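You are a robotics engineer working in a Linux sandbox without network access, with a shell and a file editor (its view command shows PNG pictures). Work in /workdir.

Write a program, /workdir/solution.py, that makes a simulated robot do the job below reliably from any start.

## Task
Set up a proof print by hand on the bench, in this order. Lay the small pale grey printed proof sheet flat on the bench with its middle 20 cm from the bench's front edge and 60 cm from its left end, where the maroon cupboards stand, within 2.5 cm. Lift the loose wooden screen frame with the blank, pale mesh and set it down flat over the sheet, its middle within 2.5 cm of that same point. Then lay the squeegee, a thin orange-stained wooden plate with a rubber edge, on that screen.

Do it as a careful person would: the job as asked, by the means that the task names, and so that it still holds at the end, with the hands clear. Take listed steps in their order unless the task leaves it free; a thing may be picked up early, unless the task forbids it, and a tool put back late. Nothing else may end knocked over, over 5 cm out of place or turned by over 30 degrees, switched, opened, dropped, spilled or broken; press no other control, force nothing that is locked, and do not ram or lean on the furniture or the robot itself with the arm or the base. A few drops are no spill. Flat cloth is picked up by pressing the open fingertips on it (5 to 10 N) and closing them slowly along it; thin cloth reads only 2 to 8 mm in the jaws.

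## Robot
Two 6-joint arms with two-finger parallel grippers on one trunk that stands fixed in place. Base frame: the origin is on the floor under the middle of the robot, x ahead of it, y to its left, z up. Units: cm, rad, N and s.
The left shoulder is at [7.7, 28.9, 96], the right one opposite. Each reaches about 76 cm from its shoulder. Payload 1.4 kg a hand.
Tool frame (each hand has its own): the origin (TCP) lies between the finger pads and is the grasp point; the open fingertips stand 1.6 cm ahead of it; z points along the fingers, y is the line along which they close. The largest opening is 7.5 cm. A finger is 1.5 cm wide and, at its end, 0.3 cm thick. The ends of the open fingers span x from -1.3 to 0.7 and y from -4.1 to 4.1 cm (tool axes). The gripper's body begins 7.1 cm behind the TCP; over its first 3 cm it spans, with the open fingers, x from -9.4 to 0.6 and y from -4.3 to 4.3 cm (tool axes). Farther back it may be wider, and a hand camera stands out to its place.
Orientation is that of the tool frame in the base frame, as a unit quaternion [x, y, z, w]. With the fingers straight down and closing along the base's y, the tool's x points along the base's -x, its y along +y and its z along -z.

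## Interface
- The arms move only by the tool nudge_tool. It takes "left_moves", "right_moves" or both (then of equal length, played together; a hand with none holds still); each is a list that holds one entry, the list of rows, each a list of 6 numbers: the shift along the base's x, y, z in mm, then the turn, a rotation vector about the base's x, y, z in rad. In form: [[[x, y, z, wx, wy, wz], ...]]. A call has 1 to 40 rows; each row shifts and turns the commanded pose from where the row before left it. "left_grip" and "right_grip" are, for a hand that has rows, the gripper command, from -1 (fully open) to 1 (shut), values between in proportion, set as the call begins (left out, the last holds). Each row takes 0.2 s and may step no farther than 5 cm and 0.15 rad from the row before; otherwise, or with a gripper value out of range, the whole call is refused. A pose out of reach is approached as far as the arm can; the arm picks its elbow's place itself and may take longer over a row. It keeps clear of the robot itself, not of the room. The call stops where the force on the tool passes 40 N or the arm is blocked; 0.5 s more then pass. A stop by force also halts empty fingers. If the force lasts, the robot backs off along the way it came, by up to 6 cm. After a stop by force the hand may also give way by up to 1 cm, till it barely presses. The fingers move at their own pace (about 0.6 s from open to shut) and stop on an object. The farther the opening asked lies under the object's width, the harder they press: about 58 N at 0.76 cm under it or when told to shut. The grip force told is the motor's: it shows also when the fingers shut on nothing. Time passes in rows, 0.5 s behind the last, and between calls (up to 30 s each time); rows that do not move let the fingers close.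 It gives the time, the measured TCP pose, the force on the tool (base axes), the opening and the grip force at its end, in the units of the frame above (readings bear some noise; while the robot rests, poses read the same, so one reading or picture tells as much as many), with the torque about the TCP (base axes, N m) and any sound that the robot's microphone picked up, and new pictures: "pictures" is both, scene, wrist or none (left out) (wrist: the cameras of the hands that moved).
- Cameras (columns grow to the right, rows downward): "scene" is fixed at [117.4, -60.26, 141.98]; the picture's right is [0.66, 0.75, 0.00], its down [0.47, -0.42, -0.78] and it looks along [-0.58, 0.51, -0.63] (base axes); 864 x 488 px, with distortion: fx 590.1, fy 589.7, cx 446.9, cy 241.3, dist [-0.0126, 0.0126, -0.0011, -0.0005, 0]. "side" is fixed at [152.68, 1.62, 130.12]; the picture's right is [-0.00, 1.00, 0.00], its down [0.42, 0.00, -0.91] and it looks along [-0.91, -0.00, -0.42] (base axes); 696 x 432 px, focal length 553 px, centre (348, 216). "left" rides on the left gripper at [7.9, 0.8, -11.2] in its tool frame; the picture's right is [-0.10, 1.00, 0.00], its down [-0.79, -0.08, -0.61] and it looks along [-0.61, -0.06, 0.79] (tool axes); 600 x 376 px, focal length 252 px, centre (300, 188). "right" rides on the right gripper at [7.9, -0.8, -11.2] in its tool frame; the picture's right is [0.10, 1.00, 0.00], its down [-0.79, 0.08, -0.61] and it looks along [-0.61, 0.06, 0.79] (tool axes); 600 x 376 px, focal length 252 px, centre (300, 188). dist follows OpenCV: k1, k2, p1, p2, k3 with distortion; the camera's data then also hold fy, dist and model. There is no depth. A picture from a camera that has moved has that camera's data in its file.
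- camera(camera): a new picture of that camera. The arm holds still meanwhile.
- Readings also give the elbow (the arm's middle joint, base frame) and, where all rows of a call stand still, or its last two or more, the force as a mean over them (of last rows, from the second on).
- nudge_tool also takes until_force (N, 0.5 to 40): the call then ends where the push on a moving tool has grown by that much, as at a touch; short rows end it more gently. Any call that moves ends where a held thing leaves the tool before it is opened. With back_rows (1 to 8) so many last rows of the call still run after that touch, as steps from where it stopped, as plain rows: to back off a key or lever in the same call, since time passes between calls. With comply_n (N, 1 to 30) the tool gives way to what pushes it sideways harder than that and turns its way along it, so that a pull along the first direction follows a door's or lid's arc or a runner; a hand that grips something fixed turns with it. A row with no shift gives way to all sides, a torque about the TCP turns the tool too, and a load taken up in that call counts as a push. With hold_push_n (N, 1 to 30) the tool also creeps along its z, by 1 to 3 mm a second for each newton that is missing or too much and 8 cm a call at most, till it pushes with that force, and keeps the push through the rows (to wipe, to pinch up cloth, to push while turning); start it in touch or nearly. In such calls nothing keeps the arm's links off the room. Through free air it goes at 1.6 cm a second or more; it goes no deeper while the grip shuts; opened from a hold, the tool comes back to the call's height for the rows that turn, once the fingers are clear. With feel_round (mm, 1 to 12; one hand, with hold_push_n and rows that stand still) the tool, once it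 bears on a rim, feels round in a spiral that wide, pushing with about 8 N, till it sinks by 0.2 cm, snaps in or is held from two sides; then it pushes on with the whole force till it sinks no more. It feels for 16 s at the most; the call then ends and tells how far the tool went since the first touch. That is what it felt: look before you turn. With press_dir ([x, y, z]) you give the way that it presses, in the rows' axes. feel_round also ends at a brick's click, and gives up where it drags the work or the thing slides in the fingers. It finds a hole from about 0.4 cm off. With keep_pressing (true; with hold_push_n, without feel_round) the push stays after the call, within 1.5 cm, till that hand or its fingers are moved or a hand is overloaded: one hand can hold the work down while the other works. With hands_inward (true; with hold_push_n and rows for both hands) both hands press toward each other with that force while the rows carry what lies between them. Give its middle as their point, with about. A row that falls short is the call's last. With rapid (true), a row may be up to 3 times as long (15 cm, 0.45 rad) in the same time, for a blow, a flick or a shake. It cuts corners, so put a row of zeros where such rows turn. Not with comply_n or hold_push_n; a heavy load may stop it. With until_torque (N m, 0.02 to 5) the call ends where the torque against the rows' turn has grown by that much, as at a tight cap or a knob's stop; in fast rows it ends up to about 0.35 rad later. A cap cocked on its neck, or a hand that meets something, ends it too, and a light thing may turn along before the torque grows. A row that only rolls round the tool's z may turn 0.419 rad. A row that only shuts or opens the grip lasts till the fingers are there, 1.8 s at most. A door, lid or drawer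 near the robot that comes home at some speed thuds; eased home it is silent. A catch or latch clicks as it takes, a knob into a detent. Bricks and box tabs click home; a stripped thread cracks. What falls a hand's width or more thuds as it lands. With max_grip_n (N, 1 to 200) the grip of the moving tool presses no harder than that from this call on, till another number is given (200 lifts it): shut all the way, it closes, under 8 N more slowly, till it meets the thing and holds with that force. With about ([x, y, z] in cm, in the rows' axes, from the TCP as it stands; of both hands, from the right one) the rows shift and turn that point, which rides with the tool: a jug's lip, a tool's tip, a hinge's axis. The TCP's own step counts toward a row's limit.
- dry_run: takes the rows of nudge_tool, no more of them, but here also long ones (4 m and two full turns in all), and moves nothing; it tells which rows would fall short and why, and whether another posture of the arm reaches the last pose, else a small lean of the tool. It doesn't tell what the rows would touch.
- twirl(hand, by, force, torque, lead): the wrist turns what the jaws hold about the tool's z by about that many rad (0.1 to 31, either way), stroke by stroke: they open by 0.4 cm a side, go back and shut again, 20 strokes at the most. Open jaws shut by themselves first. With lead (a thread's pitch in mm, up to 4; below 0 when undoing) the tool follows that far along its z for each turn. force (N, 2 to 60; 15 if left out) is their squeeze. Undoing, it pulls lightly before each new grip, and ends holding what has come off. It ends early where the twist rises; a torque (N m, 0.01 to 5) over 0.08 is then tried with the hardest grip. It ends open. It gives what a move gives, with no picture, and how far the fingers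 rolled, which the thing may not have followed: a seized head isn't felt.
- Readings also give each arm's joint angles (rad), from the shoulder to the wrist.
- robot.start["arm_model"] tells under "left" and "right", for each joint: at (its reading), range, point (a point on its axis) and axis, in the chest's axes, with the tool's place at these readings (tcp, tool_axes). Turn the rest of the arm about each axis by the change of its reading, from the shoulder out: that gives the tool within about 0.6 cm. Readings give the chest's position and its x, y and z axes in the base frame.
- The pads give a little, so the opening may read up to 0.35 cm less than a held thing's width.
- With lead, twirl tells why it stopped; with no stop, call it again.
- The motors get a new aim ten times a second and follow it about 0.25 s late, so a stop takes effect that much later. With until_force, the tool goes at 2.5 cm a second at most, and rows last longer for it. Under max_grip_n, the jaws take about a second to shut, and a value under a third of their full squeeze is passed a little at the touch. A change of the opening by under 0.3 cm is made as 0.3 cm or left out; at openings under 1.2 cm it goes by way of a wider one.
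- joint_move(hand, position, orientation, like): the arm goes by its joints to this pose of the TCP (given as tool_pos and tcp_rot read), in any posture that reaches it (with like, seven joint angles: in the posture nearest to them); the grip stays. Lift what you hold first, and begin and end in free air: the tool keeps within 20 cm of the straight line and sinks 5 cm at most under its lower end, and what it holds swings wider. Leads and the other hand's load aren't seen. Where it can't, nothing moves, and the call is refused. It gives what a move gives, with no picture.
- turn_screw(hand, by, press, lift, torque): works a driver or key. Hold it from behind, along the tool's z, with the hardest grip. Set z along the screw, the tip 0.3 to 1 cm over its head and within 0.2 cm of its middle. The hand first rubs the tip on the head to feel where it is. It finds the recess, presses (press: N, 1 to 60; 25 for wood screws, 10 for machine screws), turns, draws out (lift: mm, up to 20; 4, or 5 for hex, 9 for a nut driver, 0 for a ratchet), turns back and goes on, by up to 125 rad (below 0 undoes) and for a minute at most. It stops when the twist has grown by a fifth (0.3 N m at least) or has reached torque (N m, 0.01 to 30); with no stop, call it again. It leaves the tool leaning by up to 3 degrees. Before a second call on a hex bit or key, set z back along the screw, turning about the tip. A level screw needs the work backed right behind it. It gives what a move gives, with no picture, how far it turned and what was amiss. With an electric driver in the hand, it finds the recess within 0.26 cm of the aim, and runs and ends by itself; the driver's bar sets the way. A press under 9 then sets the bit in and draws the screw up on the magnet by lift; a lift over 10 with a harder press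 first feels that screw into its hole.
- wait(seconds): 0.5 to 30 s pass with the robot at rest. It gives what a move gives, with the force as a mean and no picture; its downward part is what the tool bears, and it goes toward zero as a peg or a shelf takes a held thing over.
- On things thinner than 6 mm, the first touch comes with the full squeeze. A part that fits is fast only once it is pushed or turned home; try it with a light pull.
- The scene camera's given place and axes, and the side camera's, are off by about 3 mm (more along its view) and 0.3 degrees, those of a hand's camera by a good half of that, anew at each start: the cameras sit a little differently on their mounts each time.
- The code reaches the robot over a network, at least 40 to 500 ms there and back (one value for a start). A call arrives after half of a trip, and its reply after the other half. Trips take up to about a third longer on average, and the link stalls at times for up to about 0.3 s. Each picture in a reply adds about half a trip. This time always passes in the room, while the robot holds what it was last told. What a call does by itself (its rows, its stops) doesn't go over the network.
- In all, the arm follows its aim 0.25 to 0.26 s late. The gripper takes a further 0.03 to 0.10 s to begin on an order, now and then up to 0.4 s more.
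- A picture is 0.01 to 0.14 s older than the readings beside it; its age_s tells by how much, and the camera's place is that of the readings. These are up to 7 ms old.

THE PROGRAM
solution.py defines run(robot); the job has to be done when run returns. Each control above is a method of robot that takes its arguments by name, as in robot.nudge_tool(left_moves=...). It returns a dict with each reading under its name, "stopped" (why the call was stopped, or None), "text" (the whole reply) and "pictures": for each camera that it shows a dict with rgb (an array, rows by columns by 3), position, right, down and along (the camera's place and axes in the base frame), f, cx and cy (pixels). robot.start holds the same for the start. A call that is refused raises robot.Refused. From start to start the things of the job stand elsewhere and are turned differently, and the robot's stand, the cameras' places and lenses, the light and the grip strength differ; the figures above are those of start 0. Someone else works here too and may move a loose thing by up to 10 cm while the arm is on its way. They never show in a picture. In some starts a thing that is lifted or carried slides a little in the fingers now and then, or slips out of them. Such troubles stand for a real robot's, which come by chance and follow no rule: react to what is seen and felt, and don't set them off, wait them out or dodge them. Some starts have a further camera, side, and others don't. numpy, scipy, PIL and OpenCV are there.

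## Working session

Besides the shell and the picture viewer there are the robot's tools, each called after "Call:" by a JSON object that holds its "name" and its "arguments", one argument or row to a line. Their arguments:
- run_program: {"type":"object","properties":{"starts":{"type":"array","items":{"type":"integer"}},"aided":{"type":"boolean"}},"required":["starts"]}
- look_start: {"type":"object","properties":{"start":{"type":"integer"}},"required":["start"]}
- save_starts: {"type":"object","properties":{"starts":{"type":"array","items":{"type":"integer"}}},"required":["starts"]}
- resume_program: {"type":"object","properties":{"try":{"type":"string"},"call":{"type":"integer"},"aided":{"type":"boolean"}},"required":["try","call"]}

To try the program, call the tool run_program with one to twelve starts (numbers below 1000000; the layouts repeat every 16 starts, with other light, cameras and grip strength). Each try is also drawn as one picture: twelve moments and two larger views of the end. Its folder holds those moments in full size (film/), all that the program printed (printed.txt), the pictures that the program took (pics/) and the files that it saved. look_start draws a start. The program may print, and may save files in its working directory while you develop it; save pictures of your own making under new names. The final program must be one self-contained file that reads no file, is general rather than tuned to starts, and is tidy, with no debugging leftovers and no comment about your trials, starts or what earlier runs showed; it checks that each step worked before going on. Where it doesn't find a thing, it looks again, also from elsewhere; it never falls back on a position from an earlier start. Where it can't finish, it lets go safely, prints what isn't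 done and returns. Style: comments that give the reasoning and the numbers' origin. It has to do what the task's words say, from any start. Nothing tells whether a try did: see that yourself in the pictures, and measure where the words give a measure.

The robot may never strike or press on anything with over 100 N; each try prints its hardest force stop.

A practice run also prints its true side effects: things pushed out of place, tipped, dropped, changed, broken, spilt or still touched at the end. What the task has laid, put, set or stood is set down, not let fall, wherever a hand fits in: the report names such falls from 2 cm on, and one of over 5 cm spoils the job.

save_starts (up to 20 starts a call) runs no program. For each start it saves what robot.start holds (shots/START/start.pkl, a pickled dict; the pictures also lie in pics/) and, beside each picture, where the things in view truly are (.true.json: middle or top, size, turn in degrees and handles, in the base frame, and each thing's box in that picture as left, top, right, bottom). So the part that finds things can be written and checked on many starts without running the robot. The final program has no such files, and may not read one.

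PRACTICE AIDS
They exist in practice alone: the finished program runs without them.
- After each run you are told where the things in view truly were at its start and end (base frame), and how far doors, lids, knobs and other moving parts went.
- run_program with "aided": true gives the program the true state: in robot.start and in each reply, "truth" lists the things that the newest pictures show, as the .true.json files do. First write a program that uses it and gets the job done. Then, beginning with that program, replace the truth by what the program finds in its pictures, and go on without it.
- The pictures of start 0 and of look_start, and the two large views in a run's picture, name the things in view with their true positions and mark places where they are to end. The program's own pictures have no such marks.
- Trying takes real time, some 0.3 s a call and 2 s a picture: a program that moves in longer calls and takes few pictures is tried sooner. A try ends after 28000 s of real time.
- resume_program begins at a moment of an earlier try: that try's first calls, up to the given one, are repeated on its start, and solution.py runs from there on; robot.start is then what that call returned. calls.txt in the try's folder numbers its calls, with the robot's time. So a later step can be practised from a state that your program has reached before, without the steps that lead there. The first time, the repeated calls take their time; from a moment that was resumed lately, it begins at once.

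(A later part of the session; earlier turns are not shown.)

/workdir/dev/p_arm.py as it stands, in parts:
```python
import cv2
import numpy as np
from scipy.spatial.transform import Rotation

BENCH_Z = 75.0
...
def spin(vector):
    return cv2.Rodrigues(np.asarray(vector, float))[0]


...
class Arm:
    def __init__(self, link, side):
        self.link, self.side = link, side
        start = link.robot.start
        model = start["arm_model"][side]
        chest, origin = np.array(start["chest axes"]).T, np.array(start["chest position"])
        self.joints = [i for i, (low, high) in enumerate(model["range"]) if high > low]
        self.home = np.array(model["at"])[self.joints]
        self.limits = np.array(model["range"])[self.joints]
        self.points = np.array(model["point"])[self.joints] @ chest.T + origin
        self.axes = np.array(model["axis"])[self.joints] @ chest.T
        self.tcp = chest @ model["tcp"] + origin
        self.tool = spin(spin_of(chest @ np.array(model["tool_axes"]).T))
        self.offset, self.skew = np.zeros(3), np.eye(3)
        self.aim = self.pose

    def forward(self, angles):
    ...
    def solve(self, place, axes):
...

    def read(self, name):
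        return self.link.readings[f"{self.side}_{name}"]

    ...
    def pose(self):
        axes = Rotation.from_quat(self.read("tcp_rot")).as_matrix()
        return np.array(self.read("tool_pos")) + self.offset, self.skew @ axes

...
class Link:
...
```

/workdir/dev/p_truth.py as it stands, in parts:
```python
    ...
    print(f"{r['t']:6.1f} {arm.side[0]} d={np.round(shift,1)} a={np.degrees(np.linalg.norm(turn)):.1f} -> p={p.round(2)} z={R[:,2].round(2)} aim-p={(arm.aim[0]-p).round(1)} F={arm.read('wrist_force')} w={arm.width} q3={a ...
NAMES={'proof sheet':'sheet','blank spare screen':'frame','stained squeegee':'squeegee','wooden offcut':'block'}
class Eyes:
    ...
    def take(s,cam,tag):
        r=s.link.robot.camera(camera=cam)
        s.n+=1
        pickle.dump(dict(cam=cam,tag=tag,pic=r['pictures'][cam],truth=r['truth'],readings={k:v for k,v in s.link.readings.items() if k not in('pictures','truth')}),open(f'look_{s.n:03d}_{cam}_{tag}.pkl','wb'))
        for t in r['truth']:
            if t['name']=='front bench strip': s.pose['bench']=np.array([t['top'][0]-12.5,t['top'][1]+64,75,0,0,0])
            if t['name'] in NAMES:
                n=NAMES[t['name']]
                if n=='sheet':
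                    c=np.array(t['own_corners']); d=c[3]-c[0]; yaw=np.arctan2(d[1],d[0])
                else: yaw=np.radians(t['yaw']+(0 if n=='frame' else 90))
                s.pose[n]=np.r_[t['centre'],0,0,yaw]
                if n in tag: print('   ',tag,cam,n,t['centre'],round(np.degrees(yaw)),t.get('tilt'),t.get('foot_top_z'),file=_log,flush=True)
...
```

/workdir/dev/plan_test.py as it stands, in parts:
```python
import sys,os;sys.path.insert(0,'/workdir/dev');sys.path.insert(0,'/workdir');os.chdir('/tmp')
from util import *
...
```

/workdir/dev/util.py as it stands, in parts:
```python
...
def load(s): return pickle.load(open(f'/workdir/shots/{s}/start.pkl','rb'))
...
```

View /workdir/pics/a.png

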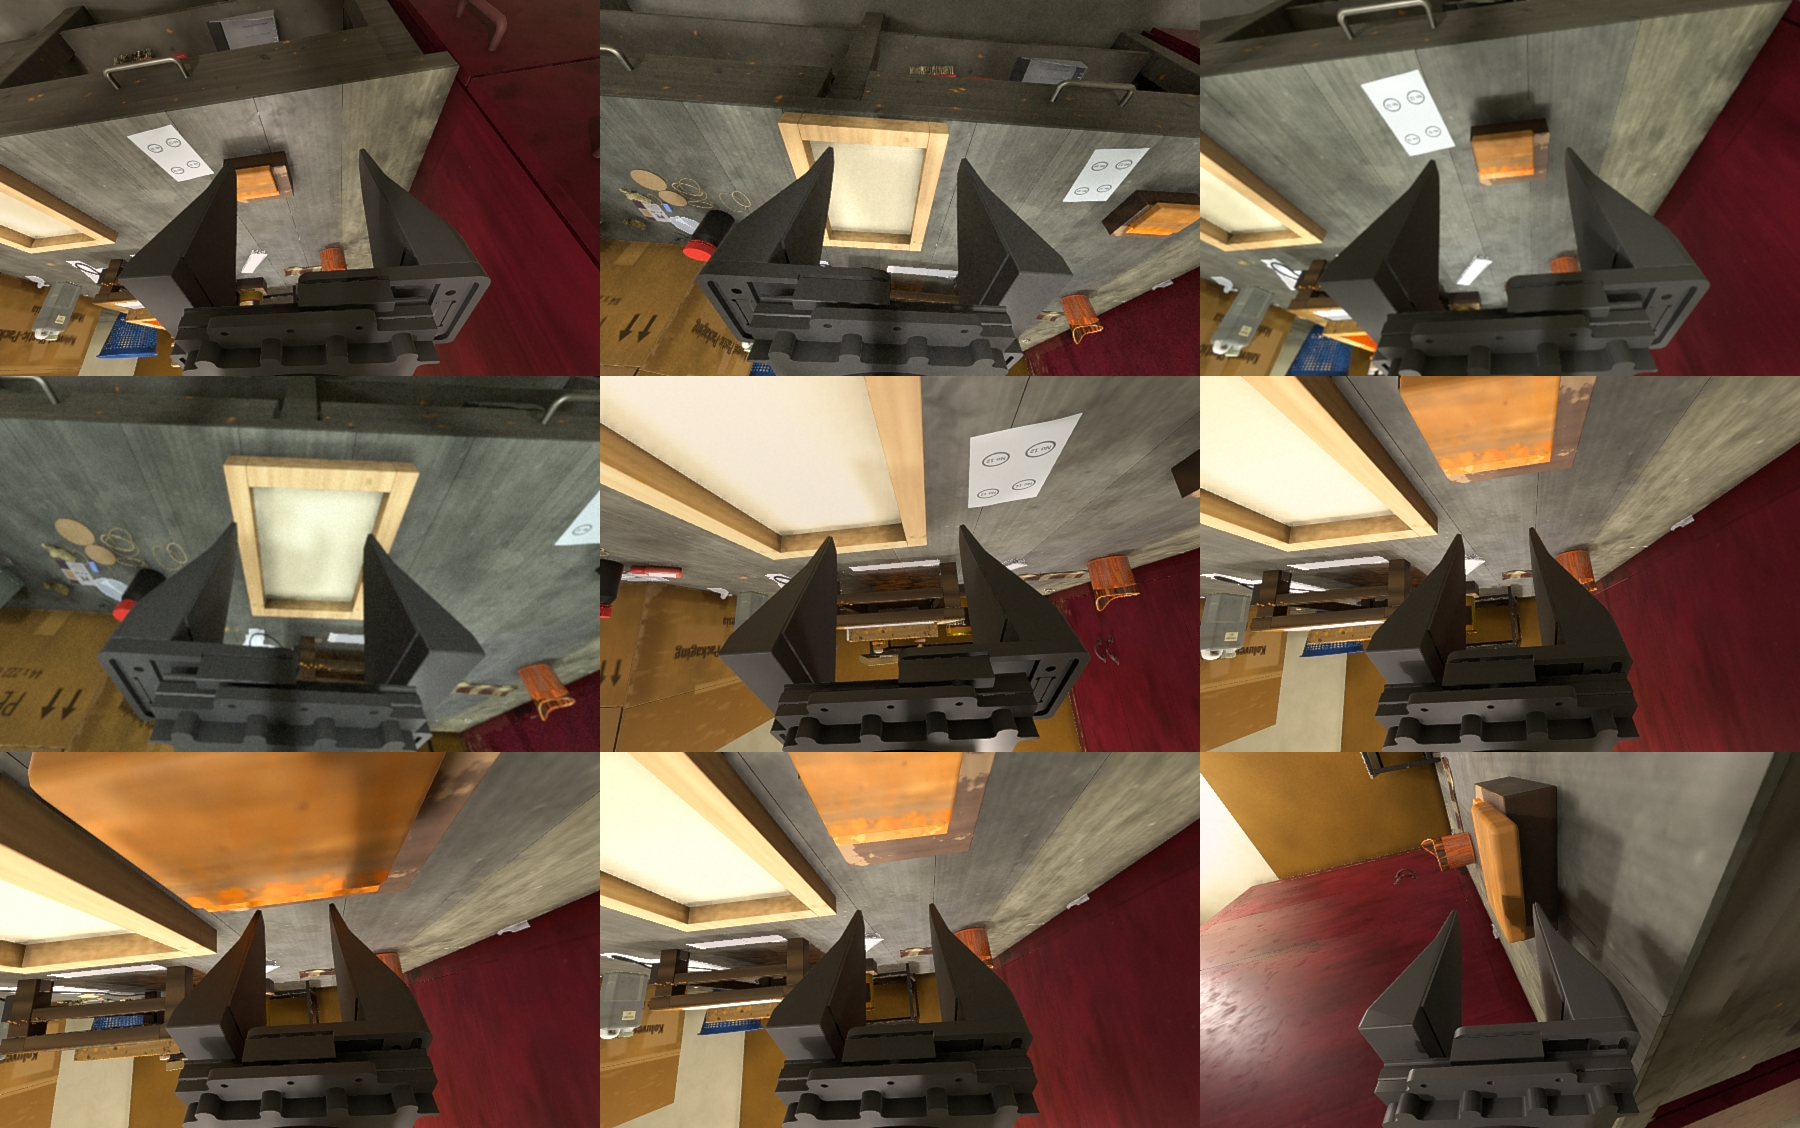

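```bash
cd /workdir; cat > dev/p_see.py <<'E'

SHEET = np.array([14.0, 8.8, 0.1])
FRAME = np.array([36.2, 26.0, 3.2])
BAR = 3.2
SQUEEGEE = np.array([8.9, 9.2, 1.7])
BLOCK = np.array([11.0, 12.5, 4.0])


def box(size, middle=(0, 0, 0)):
    return np.array(list(product((-0.5, 0.5), repeat=3))) * size + middle


def placed(pose, points):
    return points @ spin(pose[3:]).T + pose[:3]


class Shape:
    """A thing as convex parts round its middle, and the tone of the picture that sets it off."""

    def __init__(self, parts, tone, spacing):
        self.tone, self.planes, samples = tone, [], []
        for corners in parts:
            hull = ConvexHull(corners)
            self.planes.append(hull.equations)
            for face, others in enumerate(hull.neighbors):
                for other in others[others > face]:
                    normals = hull.equations[[face, other], :3]
                    a, b = corners[np.intersect1d(hull.simplices[face], hull.simplices[other])]
                    count = int(np.linalg.norm(b - a) / spacing)
                    if normals[0] @ normals[1] < 0.9999:
                        samples += [(a + (b - a) * (i + 0.5) / count, (b - a) / np.linalg.norm(b - a), *normals)
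                                    for i in range(count)]
        self.samples = np.array(samples)

    def edges(self, eye):
        point, along, first, second = self.samples.transpose(1, 0, 2)
        ray = point - eye
        rim = (ray * first).sum(1) * (ray * second).sum(1) < 0
        out = np.cross(ray, along)
        out *= (np.sign((out * (first + second)).sum(1)) / np.linalg.norm(out, axis=1))[:, None]
        keep = rim & ~self.blocks(eye, point + 0.3 * out, 2.0)
        return point[keep], along[keep], out[keep]

    def blocks(self, eye, points, farthest):
        hit = np.zeros(len(points), bool)
        for planes in self.planes:
            rate = (points - eye) @ planes[:, :3].T + 1e-9
            when = -(planes[:, :3] @ eye + planes[:, 3]) / rate
            enter, leave = np.where(rate < 0, when, 0).max(1), np.where(rate > 0, when, farthest).min(1)
            hit |= (enter < leave) & (enter < farthest)
        return hit


class BenchEdge:
    """An edge of the bench top, from its front left corner on."""

    def __init__(self, along, out, length, tone):
        self.tone, self.along, self.out = tone, np.array(along, float), np.array(out, float)
        self.points = np.outer(np.arange(2, length, 1.5), along)

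    def edges(self, eye):
        count = len(self.points) if eye[0] < 0 and eye[1] < 0 or self.tone == "unred" and eye[1] < 0 else 0
        return self.points[:count], np.tile(self.along, (count, 1)), np.tile(self.out, (count, 1))


def squeegee_corners():
    section = [(-4.45, 4.25, 0.6), (-4.1, 4.6, 0.6), (-4.1, 4.35, 0.85), (0.2, 4.6, 0.6), (0.2, 4.35, 0.85),
               (2.7, 4.6, 0.45), (4.45, 4.5, 0.25)]
    return np.array([(x, y * side, z * face) for x, y, z in section for side in (-1, 1) for face in (-1, 1)])


def frame_bars():
    long_bars = [box((FRAME[0], BAR, FRAME[2]), (0, side * (FRAME[1] - BAR) / 2, 0)) for side in (-1, 1)]
    short_bars = [box((BAR, FRAME[1], FRAME[2]), (side * (FRAME[0] - BAR) / 2, 0, 0)) for side in (-1, 1)]
    return long_bars + short_bars


SHAPES = {
    "sheet": [Shape([box(SHEET)], "pale", 0.6)],
    "frame": [Shape(frame_bars(), "tan", 1.2)],
    "squeegee": [Shape([squeegee_corners()], "orange", 0.5)],
    "block": [Shape([box(BLOCK)], "brown", 0.8)],
    "bench": [BenchEdge((0, -1, 0), (-1, 0, 0), 120, "light"), BenchEdge((1, 0, 0), (0, 1, 0), 50, "unred")],
}


class View:
    """One picture, with a correction (shift, turn about a pivot) of its camera's given pose."""

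    def __init__(self, picture, arms, own=None):
        self.picture, self.own = picture, own
        self.axes = np.array([picture[key] for key in ("right", "down", "along")], float)
        self.place = np.array(picture["position"], float)
        self.pivot = np.array(own.read("tool_pos")) if own else self.place
        self.fix = np.zeros(6)
        self.free = self.clear_of(arms)
        colour = cv2.GaussianBlur(np.asarray(picture["rgb"], np.float32), (0, 0), 0.8) + 10
        red, green, blue = np.log(colour / self.bench_colour(colour)).astype(np.float32).transpose(2, 0, 1)
        self.light, self.warm, self.cool = green, red - green, blue - green
        self.tones = {
            "pale": blue / 0.7,
            "tan": np.minimum(red - blue, 0.45) / 0.3,
            "orange": np.clip(red + green - 2 * blue, 0.3, 1.5) / 0.7,
            "brown": np.minimum(red - green, 0.25) / 0.2 - 0.5 * np.minimum(green, 0),
            "unred": -np.minimum(red - green, 0.6) / 0.5,
            "light": np.exp(green) / 0.5,
        }

    def eye(self):
        return self.pivot + spin(self.fix[3:]) @ (self.place - self.pivot) + self.fix[:3]

    def pixels(self, points, fix=None):
        fix = self.fix if fix is None else fix
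        seen = ((points - self.pivot - fix[:3]) @ spin(fix[3:]) + self.pivot - self.place) @ self.axes.T
        depth = np.maximum(seen[..., 2], 1e-3)
        x, y = np.clip(seen[..., 0] / depth, -3, 3), np.clip(seen[..., 1] / depth, -3, 3)
        picture = self.picture
        if picture.get("dist") is not None:
            k1, k2, p1, p2, k3 = picture["dist"]
            square = np.minimum(x * x + y * y, 2.5)
            radial = 1 + square * (k1 + square * (k2 + square * k3))
            x, y = (x * radial + 2 * p1 * x * y + p2 * (square + 2 * x * x),
                    y * radial + 2 * p2 * x * y + p1 * (square + 2 * y * y))
        return np.stack([picture["f"] * x + picture["cx"] - 0.5,
                         picture.get("fy", picture["f"]) * y + picture["cy"] - 0.5], axis=-1)

    @staticmethod
    def sample(image, pixels):
        pixels = pixels.astype(np.float32)
        return cv2.remap(image, pixels[..., 0], pixels[..., 1], cv2.INTER_LINEAR)

    def clear_of(self, arms):
        free = np.ones(self.picture["rgb"].shape[:2], np.float32)
        for arm in arms:
            for part in arm.parts(hand_only=arm is self.own):
                part = part[(part - self.place) @ self.axes[2] > 1]
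                if len(part) > 2:
                    cv2.fillConvexPoly(free, cv2.convexHull(self.pixels(part).astype(np.int32)), 0)
        return cv2.erode(free, np.ones((5, 5)), borderType=cv2.BORDER_CONSTANT, borderValue=0)

    def bench_colour(self, colour):
        pixels = self.pixels(bench_grid(1.0))
        colours = self.sample(colour, pixels)[self.sample(self.free, pixels) > 0.99]
        if len(colours) < 50:
            colours = colour.reshape(-1, 3)
        tint = np.log(colours[:, 0] / colours[:, 2])
        greyer = colours[tint <= np.quantile(tint, 0.4)]
        return np.median(greyer, axis=0)


def bench_grid(pitch, height=BENCH_Z, xs=(45, 85), ys=(-45, 70)):
    x, y = np.meshgrid(np.arange(*xs, pitch), np.arange(*ys, pitch), indexing="ij")
    return np.stack([x, y, np.full_like(x, height)], axis=-1)


def match_edges(view, name, shape, poses, reach):
    """Look across a thing's outline, up to reach pixels, for the step of its tone."""
    pose, eye = poses[name], view.eye()
    turn = spin(pose[3:])
    local, along, out = shape.edges((eye - pose[:3]) @ turn)
    points = placed(pose, local)
    keep = np.ones(len(points), bool)
    for other, at in poses.items():
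        if other not in (name, "bench", "sheet"):
            back = spin(at[3:])
            keep &= ~SHAPES[other][0].blocks((eye - at[:3]) @ back, (points + 0.2 * out @ turn.T - at[:3]) @ back, 0.98)
    pixels = view.pixels(points)
    if keep.any():
        keep &= view.sample(view.free, pixels[None])[0] > 0.99
    if not keep.any():
        return None
    local, points, pixels = local[keep], points[keep], pixels[keep]
    tangent = view.pixels(points + 0.1 * along[keep] @ turn.T) - pixels
    tangent /= np.linalg.norm(tangent, axis=1)[:, None] + 1e-9
    normal = tangent[:, ::-1] * (1, -1)
    normal *= np.sign(((view.pixels(points + 0.1 * out[keep] @ turn.T) - pixels) * normal).sum(1))[:, None]
    offsets = np.arange(-reach - 3, reach + 4)
    line = pixels[:, None] + offsets[:, None] * normal[:, None]
    profile = sum(view.sample(view.tones[shape.tone], line + side * tangent[:, None]) for side in (-1.5, 0, 1.5)) / 3
    free = view.sample(view.free, line)
    drop = (profile[:, :-4] + profile[:, 1:-3] - profile[:, 3:-1] - profile[:, 4:]) / 2
    peak = (drop[:, 1:-1] >= drop[:, :-2]) & (drop[:, 1:-1] >= drop[:, 2:]) & (np.minimum(free[:, 1:-5], free[:, 5:-1]) > 0.99)
    best = (peak * drop[:, 1:-1] / (1 + (offsets[3:-3] / (reach + 1)) ** 2)).argmax(1)
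    rows = np.arange(len(best))
    before, top, after = (drop[rows, best + k] for k in range(3))
    found = peak[rows, best] & (top > 0.2)
    offset = best - reach + np.clip(0.5 * (before - after) / np.minimum(before - 2 * top + after, -1e-6), -0.5, 0.5)
    return local[found], (pixels + offset[:, None] * normal)[found], normal[found], offset[found], len(points)


def fit(views, poses, loose, reaches=(36, 24, 14, 8, 4, 3)):
    """Adjust the poses of things, and the corrections of views, till the outlines lie on the pictures' edges.

    loose maps each view or thing that may change to the spread of its six numbers.
    Returns for each (view, thing) the count of outline points met and the count in sight.
    """
    values = {key: (poses[key] if isinstance(key, str) else key.fix) for key in loose}
    keys = list(loose)
    prior = np.concatenate([values[key] if isinstance(key, str) else np.zeros(6) for key in keys])
    weight = 1 / np.concatenate([loose[key] for key in keys]) ** 2
    for reach in reaches:
        matches = []
        for view, name in product(views, poses):
            if view in loose or name in loose:
                span = reach if view.own else max(3, reach // 3)
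                for shape in SHAPES[name]:
                    match = match_edges(view, name, shape, poses, span)
                    if match:
                        matches.append((view, name, span, *match))
        for _ in range(4):
            normal_matrix = np.diag(weight)
            gradient = weight * (np.concatenate([values[key] for key in keys]) - prior)
            for view, name, span, local, pixels, normals, _, _ in matches:
                def misses():
                    return ((view.pixels(placed(poses[name], local)) - pixels) * normals).sum(1)
                miss = misses()
                jacobian = np.zeros((len(miss), len(prior)))
                for key in {view, name} & set(keys):
                    for i in range(6):
                        values[key][i] += 1e-4
                        jacobian[:, 6 * keys.index(key) + i] = (misses() - miss) / 1e-4
                        values[key][i] -= 1e-4
                scale = max(1.0, span / 4)
                trust = 1 / (1 + (miss / scale) ** 2) / (1.5 * scale) ** 2
                normal_matrix += jacobian.T @ (trust[:, None] * jacobian)
                gradient += jacobian.T @ (trust * miss)
            for key, step in zip(keys, np.linalg.solve(normal_matrix, -gradient).reshape(-1, 6)):
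                values[key] += step
    support = {(view, name): np.zeros(2) for view, name in product(views, poses)}
    for view, name, *_, offsets, count in matches:
        support[view, name] += (np.abs(offsets) < 2).sum(), count
    return support


FIXED_CAMERA = np.array([0.4, 0.4, 0.4, 0.006, 0.006, 0.006])
HAND_CAMERA = np.array([0.4, 0.4, 0.4, 0.06, 0.06, 0.06])
LYING = np.array([3, 3, 1e-3, 1e-4, 1e-4, 0.2])
HELD = np.array([2, 2, 1.5, 0.1, 0.1, 0.1])
E
python3 - <<'E'
s=open('/workdir/dev/p_arm.py').read()
s=s.replace('''import cv2
import numpy as np
''','''from itertools import product

import cv2
import numpy as np
from scipy.spatial import ConvexHull
''')
s=s.replace('''    def read(self, name):''','''    def parts(self, hand_only):
        tcp, axes = np.array(self.read("tool_pos")), Rotation.from_quat(self.read("tcp_rot")).as_matrix()
        inner = self.width / 2
        parts = [np.vstack([box((1.6, 0.7, 0.1), (-0.2, side * (inner + 0.1), 1.8)),
                            box((5.0, 3.2, 0.1), (-1.5, side * (inner + 1.4), -6.5))]) for side in (-1, 1)]
        parts.append(box((11.5, 9.0, 3.5), (-3.9, 0, -8.3)))
        if hand_only:
            return [part @ axes.T + tcp for part in parts]
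        parts += [box((9, 9, 9), (-4.3, 0, -12)), box((9, 5, 5), (6, 0, -11.2))]
        joints = self.forward(np.array(self.read("joint angles"))[self.joints])[2]
        links = [np.vstack([box(8, a), box(8, b)]) for a, b in zip(joints, joints[1:])]
        return [part @ axes.T + tcp for part in parts] + links

    def read(self, name):''')
open('/workdir/dev/p_arm.py','w').write(s)
E
cat > dev/off.py <<'E'
import sys,os,pickle,glob,time;sys.path.insert(0,'/workdir/dev')
from util import load,save,truth
exec(open('/workdir/dev/p_arm.py').read()); exec(open('/workdir/dev/p_see.py').read())
np.set_printoptions(suppress=True,precision=2,linewidth=200)
NAMES={'proof sheet':'sheet','blank spare screen':'frame','stained squeegee':'squeegee','wooden offcut':'block'}
def tposes(tr):
    P={}
    for t in tr:
        if t['name']=='front bench strip': P['bench']=np.array([t['top'][0]-12.5,t['top'][1]+64,75,0,0,0.])
        if t['name'] in NAMES:
            n=NAMES[t['name']]
            if n=='sheet':
                c=np.array(t['own_corners']); d=c[3]-c[0]; yaw=np.arctan2(d[1],d[0])
            else: yaw=np.radians(t['yaw']+(0 if n=='frame' else 90))
            P[n]=np.r_[t['centre'],0,0,yaw]
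    return P
class FakeRobot: pass
_r=FakeRobot();_r.start=load(0);LINK=Link(_r);ARMS={s:Arm(LINK,s) for s in('left','right')}
def mkview(f):
    d=pickle.load(open(f,'rb'));LINK.readings=d['readings']
    return View(d['pic'],list(ARMS.values()),ARMS.get(d['cam'])),tposes(d['truth']),d
def overlay(v,poses,k=1):
    im=v.picture['rgb'].copy();im[v.free<.5]=im[v.free<.5]*0.6+np.array([0,0,80]);im=cv2.resize(im,None,fx=k,fy=k,interpolation=cv2.INTER_CUBIC)
    for n in poses:
        for sh in SHAPES[n]:
            m=match_edges(v,n,sh,poses,4)
            l,_,_=sh.edges((v.eye()-poses[n][:3])@spin(poses[n][3:]))
            if len(l):
                for p in v.pixels(placed(poses[n],l)): cv2.circle(im,tuple(((p+.5)*k).astype(int).tolist()),1,(0,255,255),-1)
            if m:
                for p in m[1]: cv2.circle(im,tuple(((p+.5)*k).astype(int).tolist()),1,(255,0,255),-1)
    return im
E
cat > dev/t1.py <<'E'
from off import *
ims={}
for run in sys.argv[1:]:
  for f in sorted(glob.glob(f'/workdir/runs/{run}/look*.pkl')):
    if 'held' in f or ('scene' in f and 'survey' not in f): continue
    v,P,d=mkview(f);t=time.time()
    if 'frame' in P and 'sheet' in P and np.linalg.norm(P['frame'][:2]-P['sheet'][:2])<10: del P['sheet']
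    if 'survey' not in f: P.pop('bench',None)
    s=fit([v],P,{v:np.r_[1,1,1,.1,.1,.1]})
    print(run[4:],f.split('look_')[1][:-4].ljust(20),v.fix[:3],np.degrees(v.fix[3:]).round(1),{k[1][:2]:f'{int(x[0])}/{int(x[1])}' for k,x in s.items()},round(time.time()-t,1))
    cv2.imwrite(f'/tmp/{run[4:]}_{f.split("look_")[1][:3]}.png',overlay(v,P,2)[...,::-1])
E
cd dev; python3 t1.py 008_start0 008_start2 008_start12
```

```text
start0 001_scene_survey     [-0.23 -0.16 -0.47] [-0.  -0.6  0. ] {'sh': '74/74', 'be': '32/32', 'fr': '200/200', 'sq': '70/70', 'bl': '51/55'} 0.1
start0 002_left_survey      [0.06 0.73 0.58] [ 1.9 -1.9 -2.3] {'sh': '62/63', 'be': '65/65', 'fr': '96/99', 'sq': '31/39', 'bl': '41/41'} 0.1
start0 003_right_survey     [ 0.32 -0.44  0.09] [-0.4  2.7 -1.8] {'sh': '74/74', 'be': '40/58', 'fr': '124/125', 'sq': '61/62', 'bl': '51/57'} 0.1
start0 007_left_sheet       [-0.44  0.1   0.58] [ 0.9 -2.3 -2. ] {'sh': '52/53', 'fr': '74/78', 'sq': '66/70', 'bl': '65/66'} 0.0
start0 010_left_sheet       [-0.26  0.22  0.46] [ 0.5 -3.2 -2. ] {'sh': '52/53', 'fr': '29/47', 'sq': '0/0', 'bl': '7/9'} 0.0
start0 014_right_frame      [-0.77  0.55 -0.59] [ 0.7  1.6 -1.6] {'sh': '0/0', 'fr': '93/104', 'sq': '0/0'} 0.0
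start0 022_left_frame       [-0.57 -0.37  0.2 ] [ 1.  -2.3 -2.2] {'sh': '74/74', 'fr': '103/113', 'sq': '0/0', 'bl': '6/11'} 0.0
start0 031_left_squeegee    [-0.71  0.49  0.53] [ 0.2 -4.1 -1.3] {'fr': '54/100', 'sq': '50/52', 'bl': '38/41'} 0.0
start0 033_left_squeegee    [-0.44  0.65  0.56] [ 0.8 -3.7 -0.4] {'fr': '44/65', 'sq': '34/46', 'bl': '14/23'} 0.0
start0 035_left_squeegee    [-0.72  0.46  0.51] [ 0.3 -4.  -1.2] {'fr': '59/101', 'sq': '47/48', 'bl': '42/42'} 0.0
start0 037_left_squeegee    [-0.71 -0.23  1.25] [ 2.7  0.5 -0.6] {'fr': '0/0', 'sq': '66/70', 'bl': '40/47'} 0.0
start0 039_left_squeegee    [-0.57 -0.1   0.76] [ 2.1 -0.7  0.1] {'fr': '0/0', 'sq': '52/68', 'bl': '24/30'} 0.0
start0 046_left_squeegee    [-0.29 -0.49 -0.01] [ 1.3 -2.7 -1.2] {'fr': '91/108', 'sq': '48/71', 'bl': '59/60'} 0.0
start2 001_scene_survey     [-0.59 -0.36  0.09] [ 0.2 -0.  -0. ] {'sh': '74/74', 'be': '18/18', 'fr': '201/201', 'sq': '70/70', 'bl': '55/66'} 0.1
start2 002_left_survey      [-0.21  0.45  0.57] [ 1.8 -2.7  1. ] {'sh': '67/68', 'be': '72/74', 'fr': '117/136', 'sq': '57/71', 'bl': '66/66'} 0.1
start2 003_right_survey     [0.29 0.23 0.03] [1.  0.4 0.8] {'sh': '67/67', 'be': '42/48', 'fr': '146/152', 'sq': '29/30', 'bl': '36/38'} 0.1
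start2 007_left_frame       [-0.84 -0.47  0.29] [-1.3 -3.9  0.2] {'sh': '0/0', 'fr': '94/106', 'sq': '0/0', 'bl': '3/3'} 0.0
start2 014_left_sheet       [-0.17 -0.2   0.45] [-0.  -3.   0.8] {'sh': '61/62', 'fr': '78/99', 'sq': '67/70', 'bl': '50/61'} 0.0
start2 017_left_sheet       [-0.09  0.01  0.27] [-0.6 -3.1  0.8] {'sh': '44/44', 'fr': '36/54', 'sq': '0/0', 'bl': '10/10'} 0.0
start2 021_left_sheet       [ 0.16 -0.21 -0.  ] [-0.6 -2.9  0.9] {'sh': '57/58', 'fr': '58/83', 'sq': '5/12', 'bl': '20/24'} 0.0
start2 024_left_sheet       [-0.1  -0.05  0.22] [-0.8 -3.   0.9] {'sh': '44/45', 'fr': '37/53', 'sq': '0/0', 'bl': '8/8'} 0.0
start2 028_left_frame       [-0.86 -0.67  0.29] [-1.  -3.4  0.7] {'sh': '53/54', 'fr': '94/105', 'sq': '0/0', 'bl': '0/0'} 0.0
start2 037_left_squeegee    [-0.53  0.14  0.81] [ 1.  -3.   0.9] {'fr': '85/101', 'sq': '52/55', 'bl': '43/43'} 0.0
start2 039_left_squeegee    [-0.65  0.33  0.75] [ 1.1 -3.2  1. ] {'fr': '57/67', 'sq': '42/44', 'bl': '19/24'} 0.0
start2 041_left_squeegee    [-0.54  0.11  0.84] [ 1.  -3.   0.9] {'fr': '83/102', 'sq': '49/50', 'bl': '42/42'} 0.0
start2 043_left_squeegee    [-1.08 -0.08  1.9 ] [ 0.9 -0.1  0. ] {'fr': '0/0', 'sq': '61/64', 'bl': '42/50'} 0.0
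start2 045_left_squeegee    [-1.15  0.13  1.77] [0.9 0.1 0.3] {'fr': '0/0', 'sq': '58/61', 'bl': '29/46'} 0.0
start2 052_left_squeegee    [-0.39 -0.74  0.57] [-0.7 -3.6  1.2] {'fr': '81/109', 'sq': '59/70', 'bl': '66/66'} 0.0
start12 001_scene_survey     [0.15 0.57 0.85] [-0.2  0.8 -0.1] {'sh': '61/61', 'be': '0/0', 'fr': '17/18', 'sq': '70/70', 'bl': '55/58'} 0.1
start12 002_left_survey      [ 0.23 -0.72 -0.45] [ 0.8  3.3 -0.8] {'sh': '68/70', 'be': '75/76', 'fr': '85/99', 'sq': '62/71', 'bl': '66/66'} 0.1
start12 003_right_survey     [ 0.25 -0.63 -0.67] [-0.1  3.4 -3.8] {'sh': '28/28', 'be': '39/39', 'fr': '148/157', 'sq': '0/0', 'bl': '0/4'} 0.0
start12 007_left_sheet       [ 0.12 -0.01 -0.44] [ 2.3  2.5 -1. ] {'sh': '56/56', 'fr': '48/58', 'sq': '64/67', 'bl': '42/55'} 0.0
start12 010_left_sheet       [ 0.16  0.31 -0.35] [ 3.   2.1 -1. ] {'sh': '37/39', 'fr': '19/21', 'sq': '0/0', 'bl': '11/11'} 0.0
start12 014_left_sheet       [ 0.12 -0.04 -0.63] [ 2.9  2.2 -1.2] {'sh': '59/59', 'fr': '44/53', 'sq': '10/19', 'bl': '26/26'} 0.0
start12 017_left_sheet       [ 0.19  0.3  -0.37] [ 2.8  2.2 -1. ] {'sh': '37/39', 'fr': '19/20', 'sq': '0/0', 'bl': '8/9'} 0.0
start12 021_left_sheet       [ 0.16 -0.07 -0.69] [ 2.9  2.3 -1.3] {'sh': '58/59', 'fr': '44/51', 'sq': '4/17', 'bl': '25/25'} 0.0
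start12 024_left_sheet       [ 0.14  0.27 -0.37] [ 2.9  2.1 -0.8] {'sh': '38/41', 'fr': '20/21', 'sq': '0/0', 'bl': '8/9'} 0.0
start12 028_right_frame      [-0.7   0.1  -0.71] [ 0.9  2.3 -4.1] {'sh': '0/0', 'fr': '90/100', 'sq': '0/0', 'bl': '0/0'} 0.0
start12 036_left_frame       [ 0.33  0.26 -0.72] [ 4.   1.9 -0. ] {'sh': '46/46', 'fr': '79/97', 'sq': '0/0', 'bl': '0/0'} 0.0
start12 045_left_squeegee    [ 0.05 -0.66 -0.58] [ 1.4  3.2 -0.8] {'fr': '64/89', 'sq': '67/71', 'bl': '58/58'} 0.0
start12 047_left_squeegee    [-0.02 -0.54 -0.51] [ 1.9  2.6 -0.5] {'fr': '42/56', 'sq': '29/37', 'bl': '22/30'} 0.0
start12 049_left_squeegee    [ 0.01 -0.71 -0.62] [ 1.7  3.  -0.6] {'fr': '69/87', 'sq': '59/68', 'bl': '37/38'} 0.0
start12 051_left_squeegee    [ 1.35 -0.27 -0.91] [-1.5  5.2  0.9] {'fr': '0/0', 'sq': '57/58', 'bl': '30/45'} 0.0
start12 053_left_squeegee    [ 1.3  -0.24 -1.17] [-1.6  2.3  2. ] {'fr': '0/0', 'sq': '39/50', 'bl': '26/28'} 0.0
start12 060_left_squeegee    [ 0.32  0.06 -0.98] [3.3 2.  0.3] {'fr': '81/112', 'sq': '53/71', 'bl': '63/66'} 0.0
```

```bash
cd /workdir; ls; ls dev runs; cat dev/p_arm.py
```

```text
dev
pics
runs
shots
solution.py
start0
dev:
e1.py
e2.py
e3.py
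e4.py
e5.py
kin.py
mont.py
mot.py
off.py
p_arm.py
p_job.py
p_see.py
p_truth.py
plan_test.py
t1.py
util.py

runs:
002_start4
003_start4
004_start4
005_start4
006_start4
007_start4
008_start0
008_start12
008_start2
from itertools import product

import cv2
import numpy as np
from scipy.spatial import ConvexHull
from scipy.spatial.transform import Rotation

BENCH_Z = 75.0
UP = np.array([0.0, 0.0, 1.0])


class Stuck(Exception):
    """The job cannot go on."""


class Retry(Exception):
    """This attempt at a step has failed; the step begins again with a new look."""


def spin(vector):
    return cv2.Rodrigues(np.asarray(vector, float))[0]


def spin_of(matrix):
    return Rotation.from_matrix(matrix).as_rotvec()


def heading(yaw):
    return np.array([np.cos(yaw), np.sin(yaw), 0.0])


def wrap(angle, period=2 * np.pi):
    return (angle + period / 2) % period - period / 2


def hand_axes(yaw, pitch, roll=0.0):
    down = np.diag([-1.0, 1.0, -1.0])
    return spin(UP * yaw) @ spin([0, -np.radians(pitch), 0]) @ down @ spin(UP * np.radians(roll))


class Arm:
    def __init__(self, link, side):
        self.link, self.side = link, side
        start = link.robot.start
        model = start["arm_model"][side]
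        chest, origin = np.array(start["chest axes"]).T, np.array(start["chest position"])
        self.joints = [i for i, (low, high) in enumerate(model["range"]) if high > low]
        self.home = np.array(model["at"])[self.joints]
        self.limits = np.array(model["range"])[self.joints]
        self.points = np.array(model["point"])[self.joints] @ chest.T + origin
        self.axes = np.array(model["axis"])[self.joints] @ chest.T
        self.tcp = chest @ model["tcp"] + origin
        self.tool = spin(spin_of(chest @ np.array(model["tool_axes"]).T))
        self.offset, self.skew = np.zeros(3), np.eye(3)
        self.aim = self.pose

    def forward(self, angles):
        turn, shift, points, axes = np.eye(3), np.zeros(3), [], []
        for point, axis, angle in zip(self.points, self.axes, angles - self.home):
            points.append(turn @ point + shift)
            axes.append(turn @ axis)
            step = spin(axis * angle)
            shift, turn = shift + turn @ (point - step @ point), turn @ step
        return turn @ self.tcp + shift, turn @ self.tool, np.array(points), np.array(axes)

    def solve(self, place, axes):
        angles = self.home.copy()
        for _ in range(40):
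            tcp, tool, points, joint_axes = self.forward(angles)
            miss = np.r_[place - tcp, 20 * cv2.Rodrigues(axes @ tool.T)[0].ravel()]
            if np.linalg.norm(miss) < 0.05:
                return angles
            jacobian = np.vstack([np.cross(joint_axes, tcp - points).T, 20 * joint_axes.T])
            step = jacobian.T @ np.linalg.solve(jacobian @ jacobian.T + np.eye(6), miss)
            angles = np.clip(angles + step * min(1, 0.4 / np.abs(step).max()), *self.limits.T)
        return None

    def reaches(self, place, axes, elbow=0.85):
        angles = self.solve(place, axes)
        if angles is None or angles[2] < elbow:
            return False
        return min((angles - self.limits[:, 0]).min(), (self.limits[:, 1] - angles).min()) > 0.1

    def parts(self, hand_only):
        tcp, axes = np.array(self.read("tool_pos")), Rotation.from_quat(self.read("tcp_rot")).as_matrix()
        inner = self.width / 2
        parts = [np.vstack([box((1.6, 0.7, 0.1), (-0.2, side * (inner + 0.1), 1.8)),
                            box((5.0, 3.2, 0.1), (-1.5, side * (inner + 1.4), -6.5))]) for side in (-1, 1)]
        parts.append(box((11.5, 9.0, 3.5), (-3.9, 0, -8.3)))
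        if hand_only:
            return [part @ axes.T + tcp for part in parts]
        parts += [box((9, 9, 9), (-4.3, 0, -12)), box((9, 5, 5), (6, 0, -11.2))]
        joints = self.forward(np.array(self.read("joint angles"))[self.joints])[2]
        links = [np.vstack([box(8, a), box(8, b)]) for a, b in zip(joints, joints[1:])]
        return [part @ axes.T + tcp for part in parts] + links

    def read(self, name):
        return self.link.readings[f"{self.side}_{name}"]

    @property
    def pose(self):
        axes = Rotation.from_quat(self.read("tcp_rot")).as_matrix()
        return np.array(self.read("tool_pos")) + self.offset, self.skew @ axes

    @property
    def width(self):
        return self.read("gripper_width")

    def nudge(self, shift=(0, 0, 0), turn=(0, 0, 0), step=2.5, rest=0, width=None, **options):
        shift, turn = np.asarray(shift, float), np.asarray(turn, float)
        count = int(np.ceil(max(1, np.linalg.norm(shift) / step, np.linalg.norm(turn) / min(0.1, 0.05 * step))))
        count = min(count, 40 - rest)
        rows = [np.r_[shift * 10, turn].__truediv__(count).tolist()] * count + [[0.0] * 6] * rest
        options[f"{self.side}_moves"] = [rows]
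        if width is not None:
            options[f"{self.side}_grip"] = float(np.clip(1 - width / 3.75, -1, 1))
        reply = self.link.readings = self.link.robot.nudge_tool(**options)
        self.aim = self.aim[0] + shift, spin(turn) @ self.aim[1]
        LOG(self, shift, turn, reply)
        if reply["stopped"]:
            self.aim = self.pose
            raise Retry(reply["stopped"])

    def steer(self, place, axes, **options):
        self.nudge(place - self.aim[0], spin_of(axes @ self.aim[1].T), **options)

    def move(self, place, axes, within=0.3, tries=3, **options):
        for attempt in range(tries):
            now, now_axes = self.pose
            shift, turn = place - now, spin_of(axes @ now_axes.T)
            if attempt and max(np.linalg.norm(shift), 20 * np.linalg.norm(turn)) < within:
                break
            self.nudge(shift, turn, **options)

    def rise(self, height):
        place, axes = self.pose
        if place[2] < height - 1:
            self.move(np.r_[place[:2], height], axes, within=1.5)

    def park(self):
        self.rise(BENCH_Z + 12)
        side = 1 if self.side == "left" else -1
        self.move(np.array([27.0, 34.0 * side, 98.0]), hand_axes(0, 0), tries=1, step=4, width=7.5)


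class Link:
    def __init__(self, robot):
        self.robot, self.readings = robot, robot.start
```

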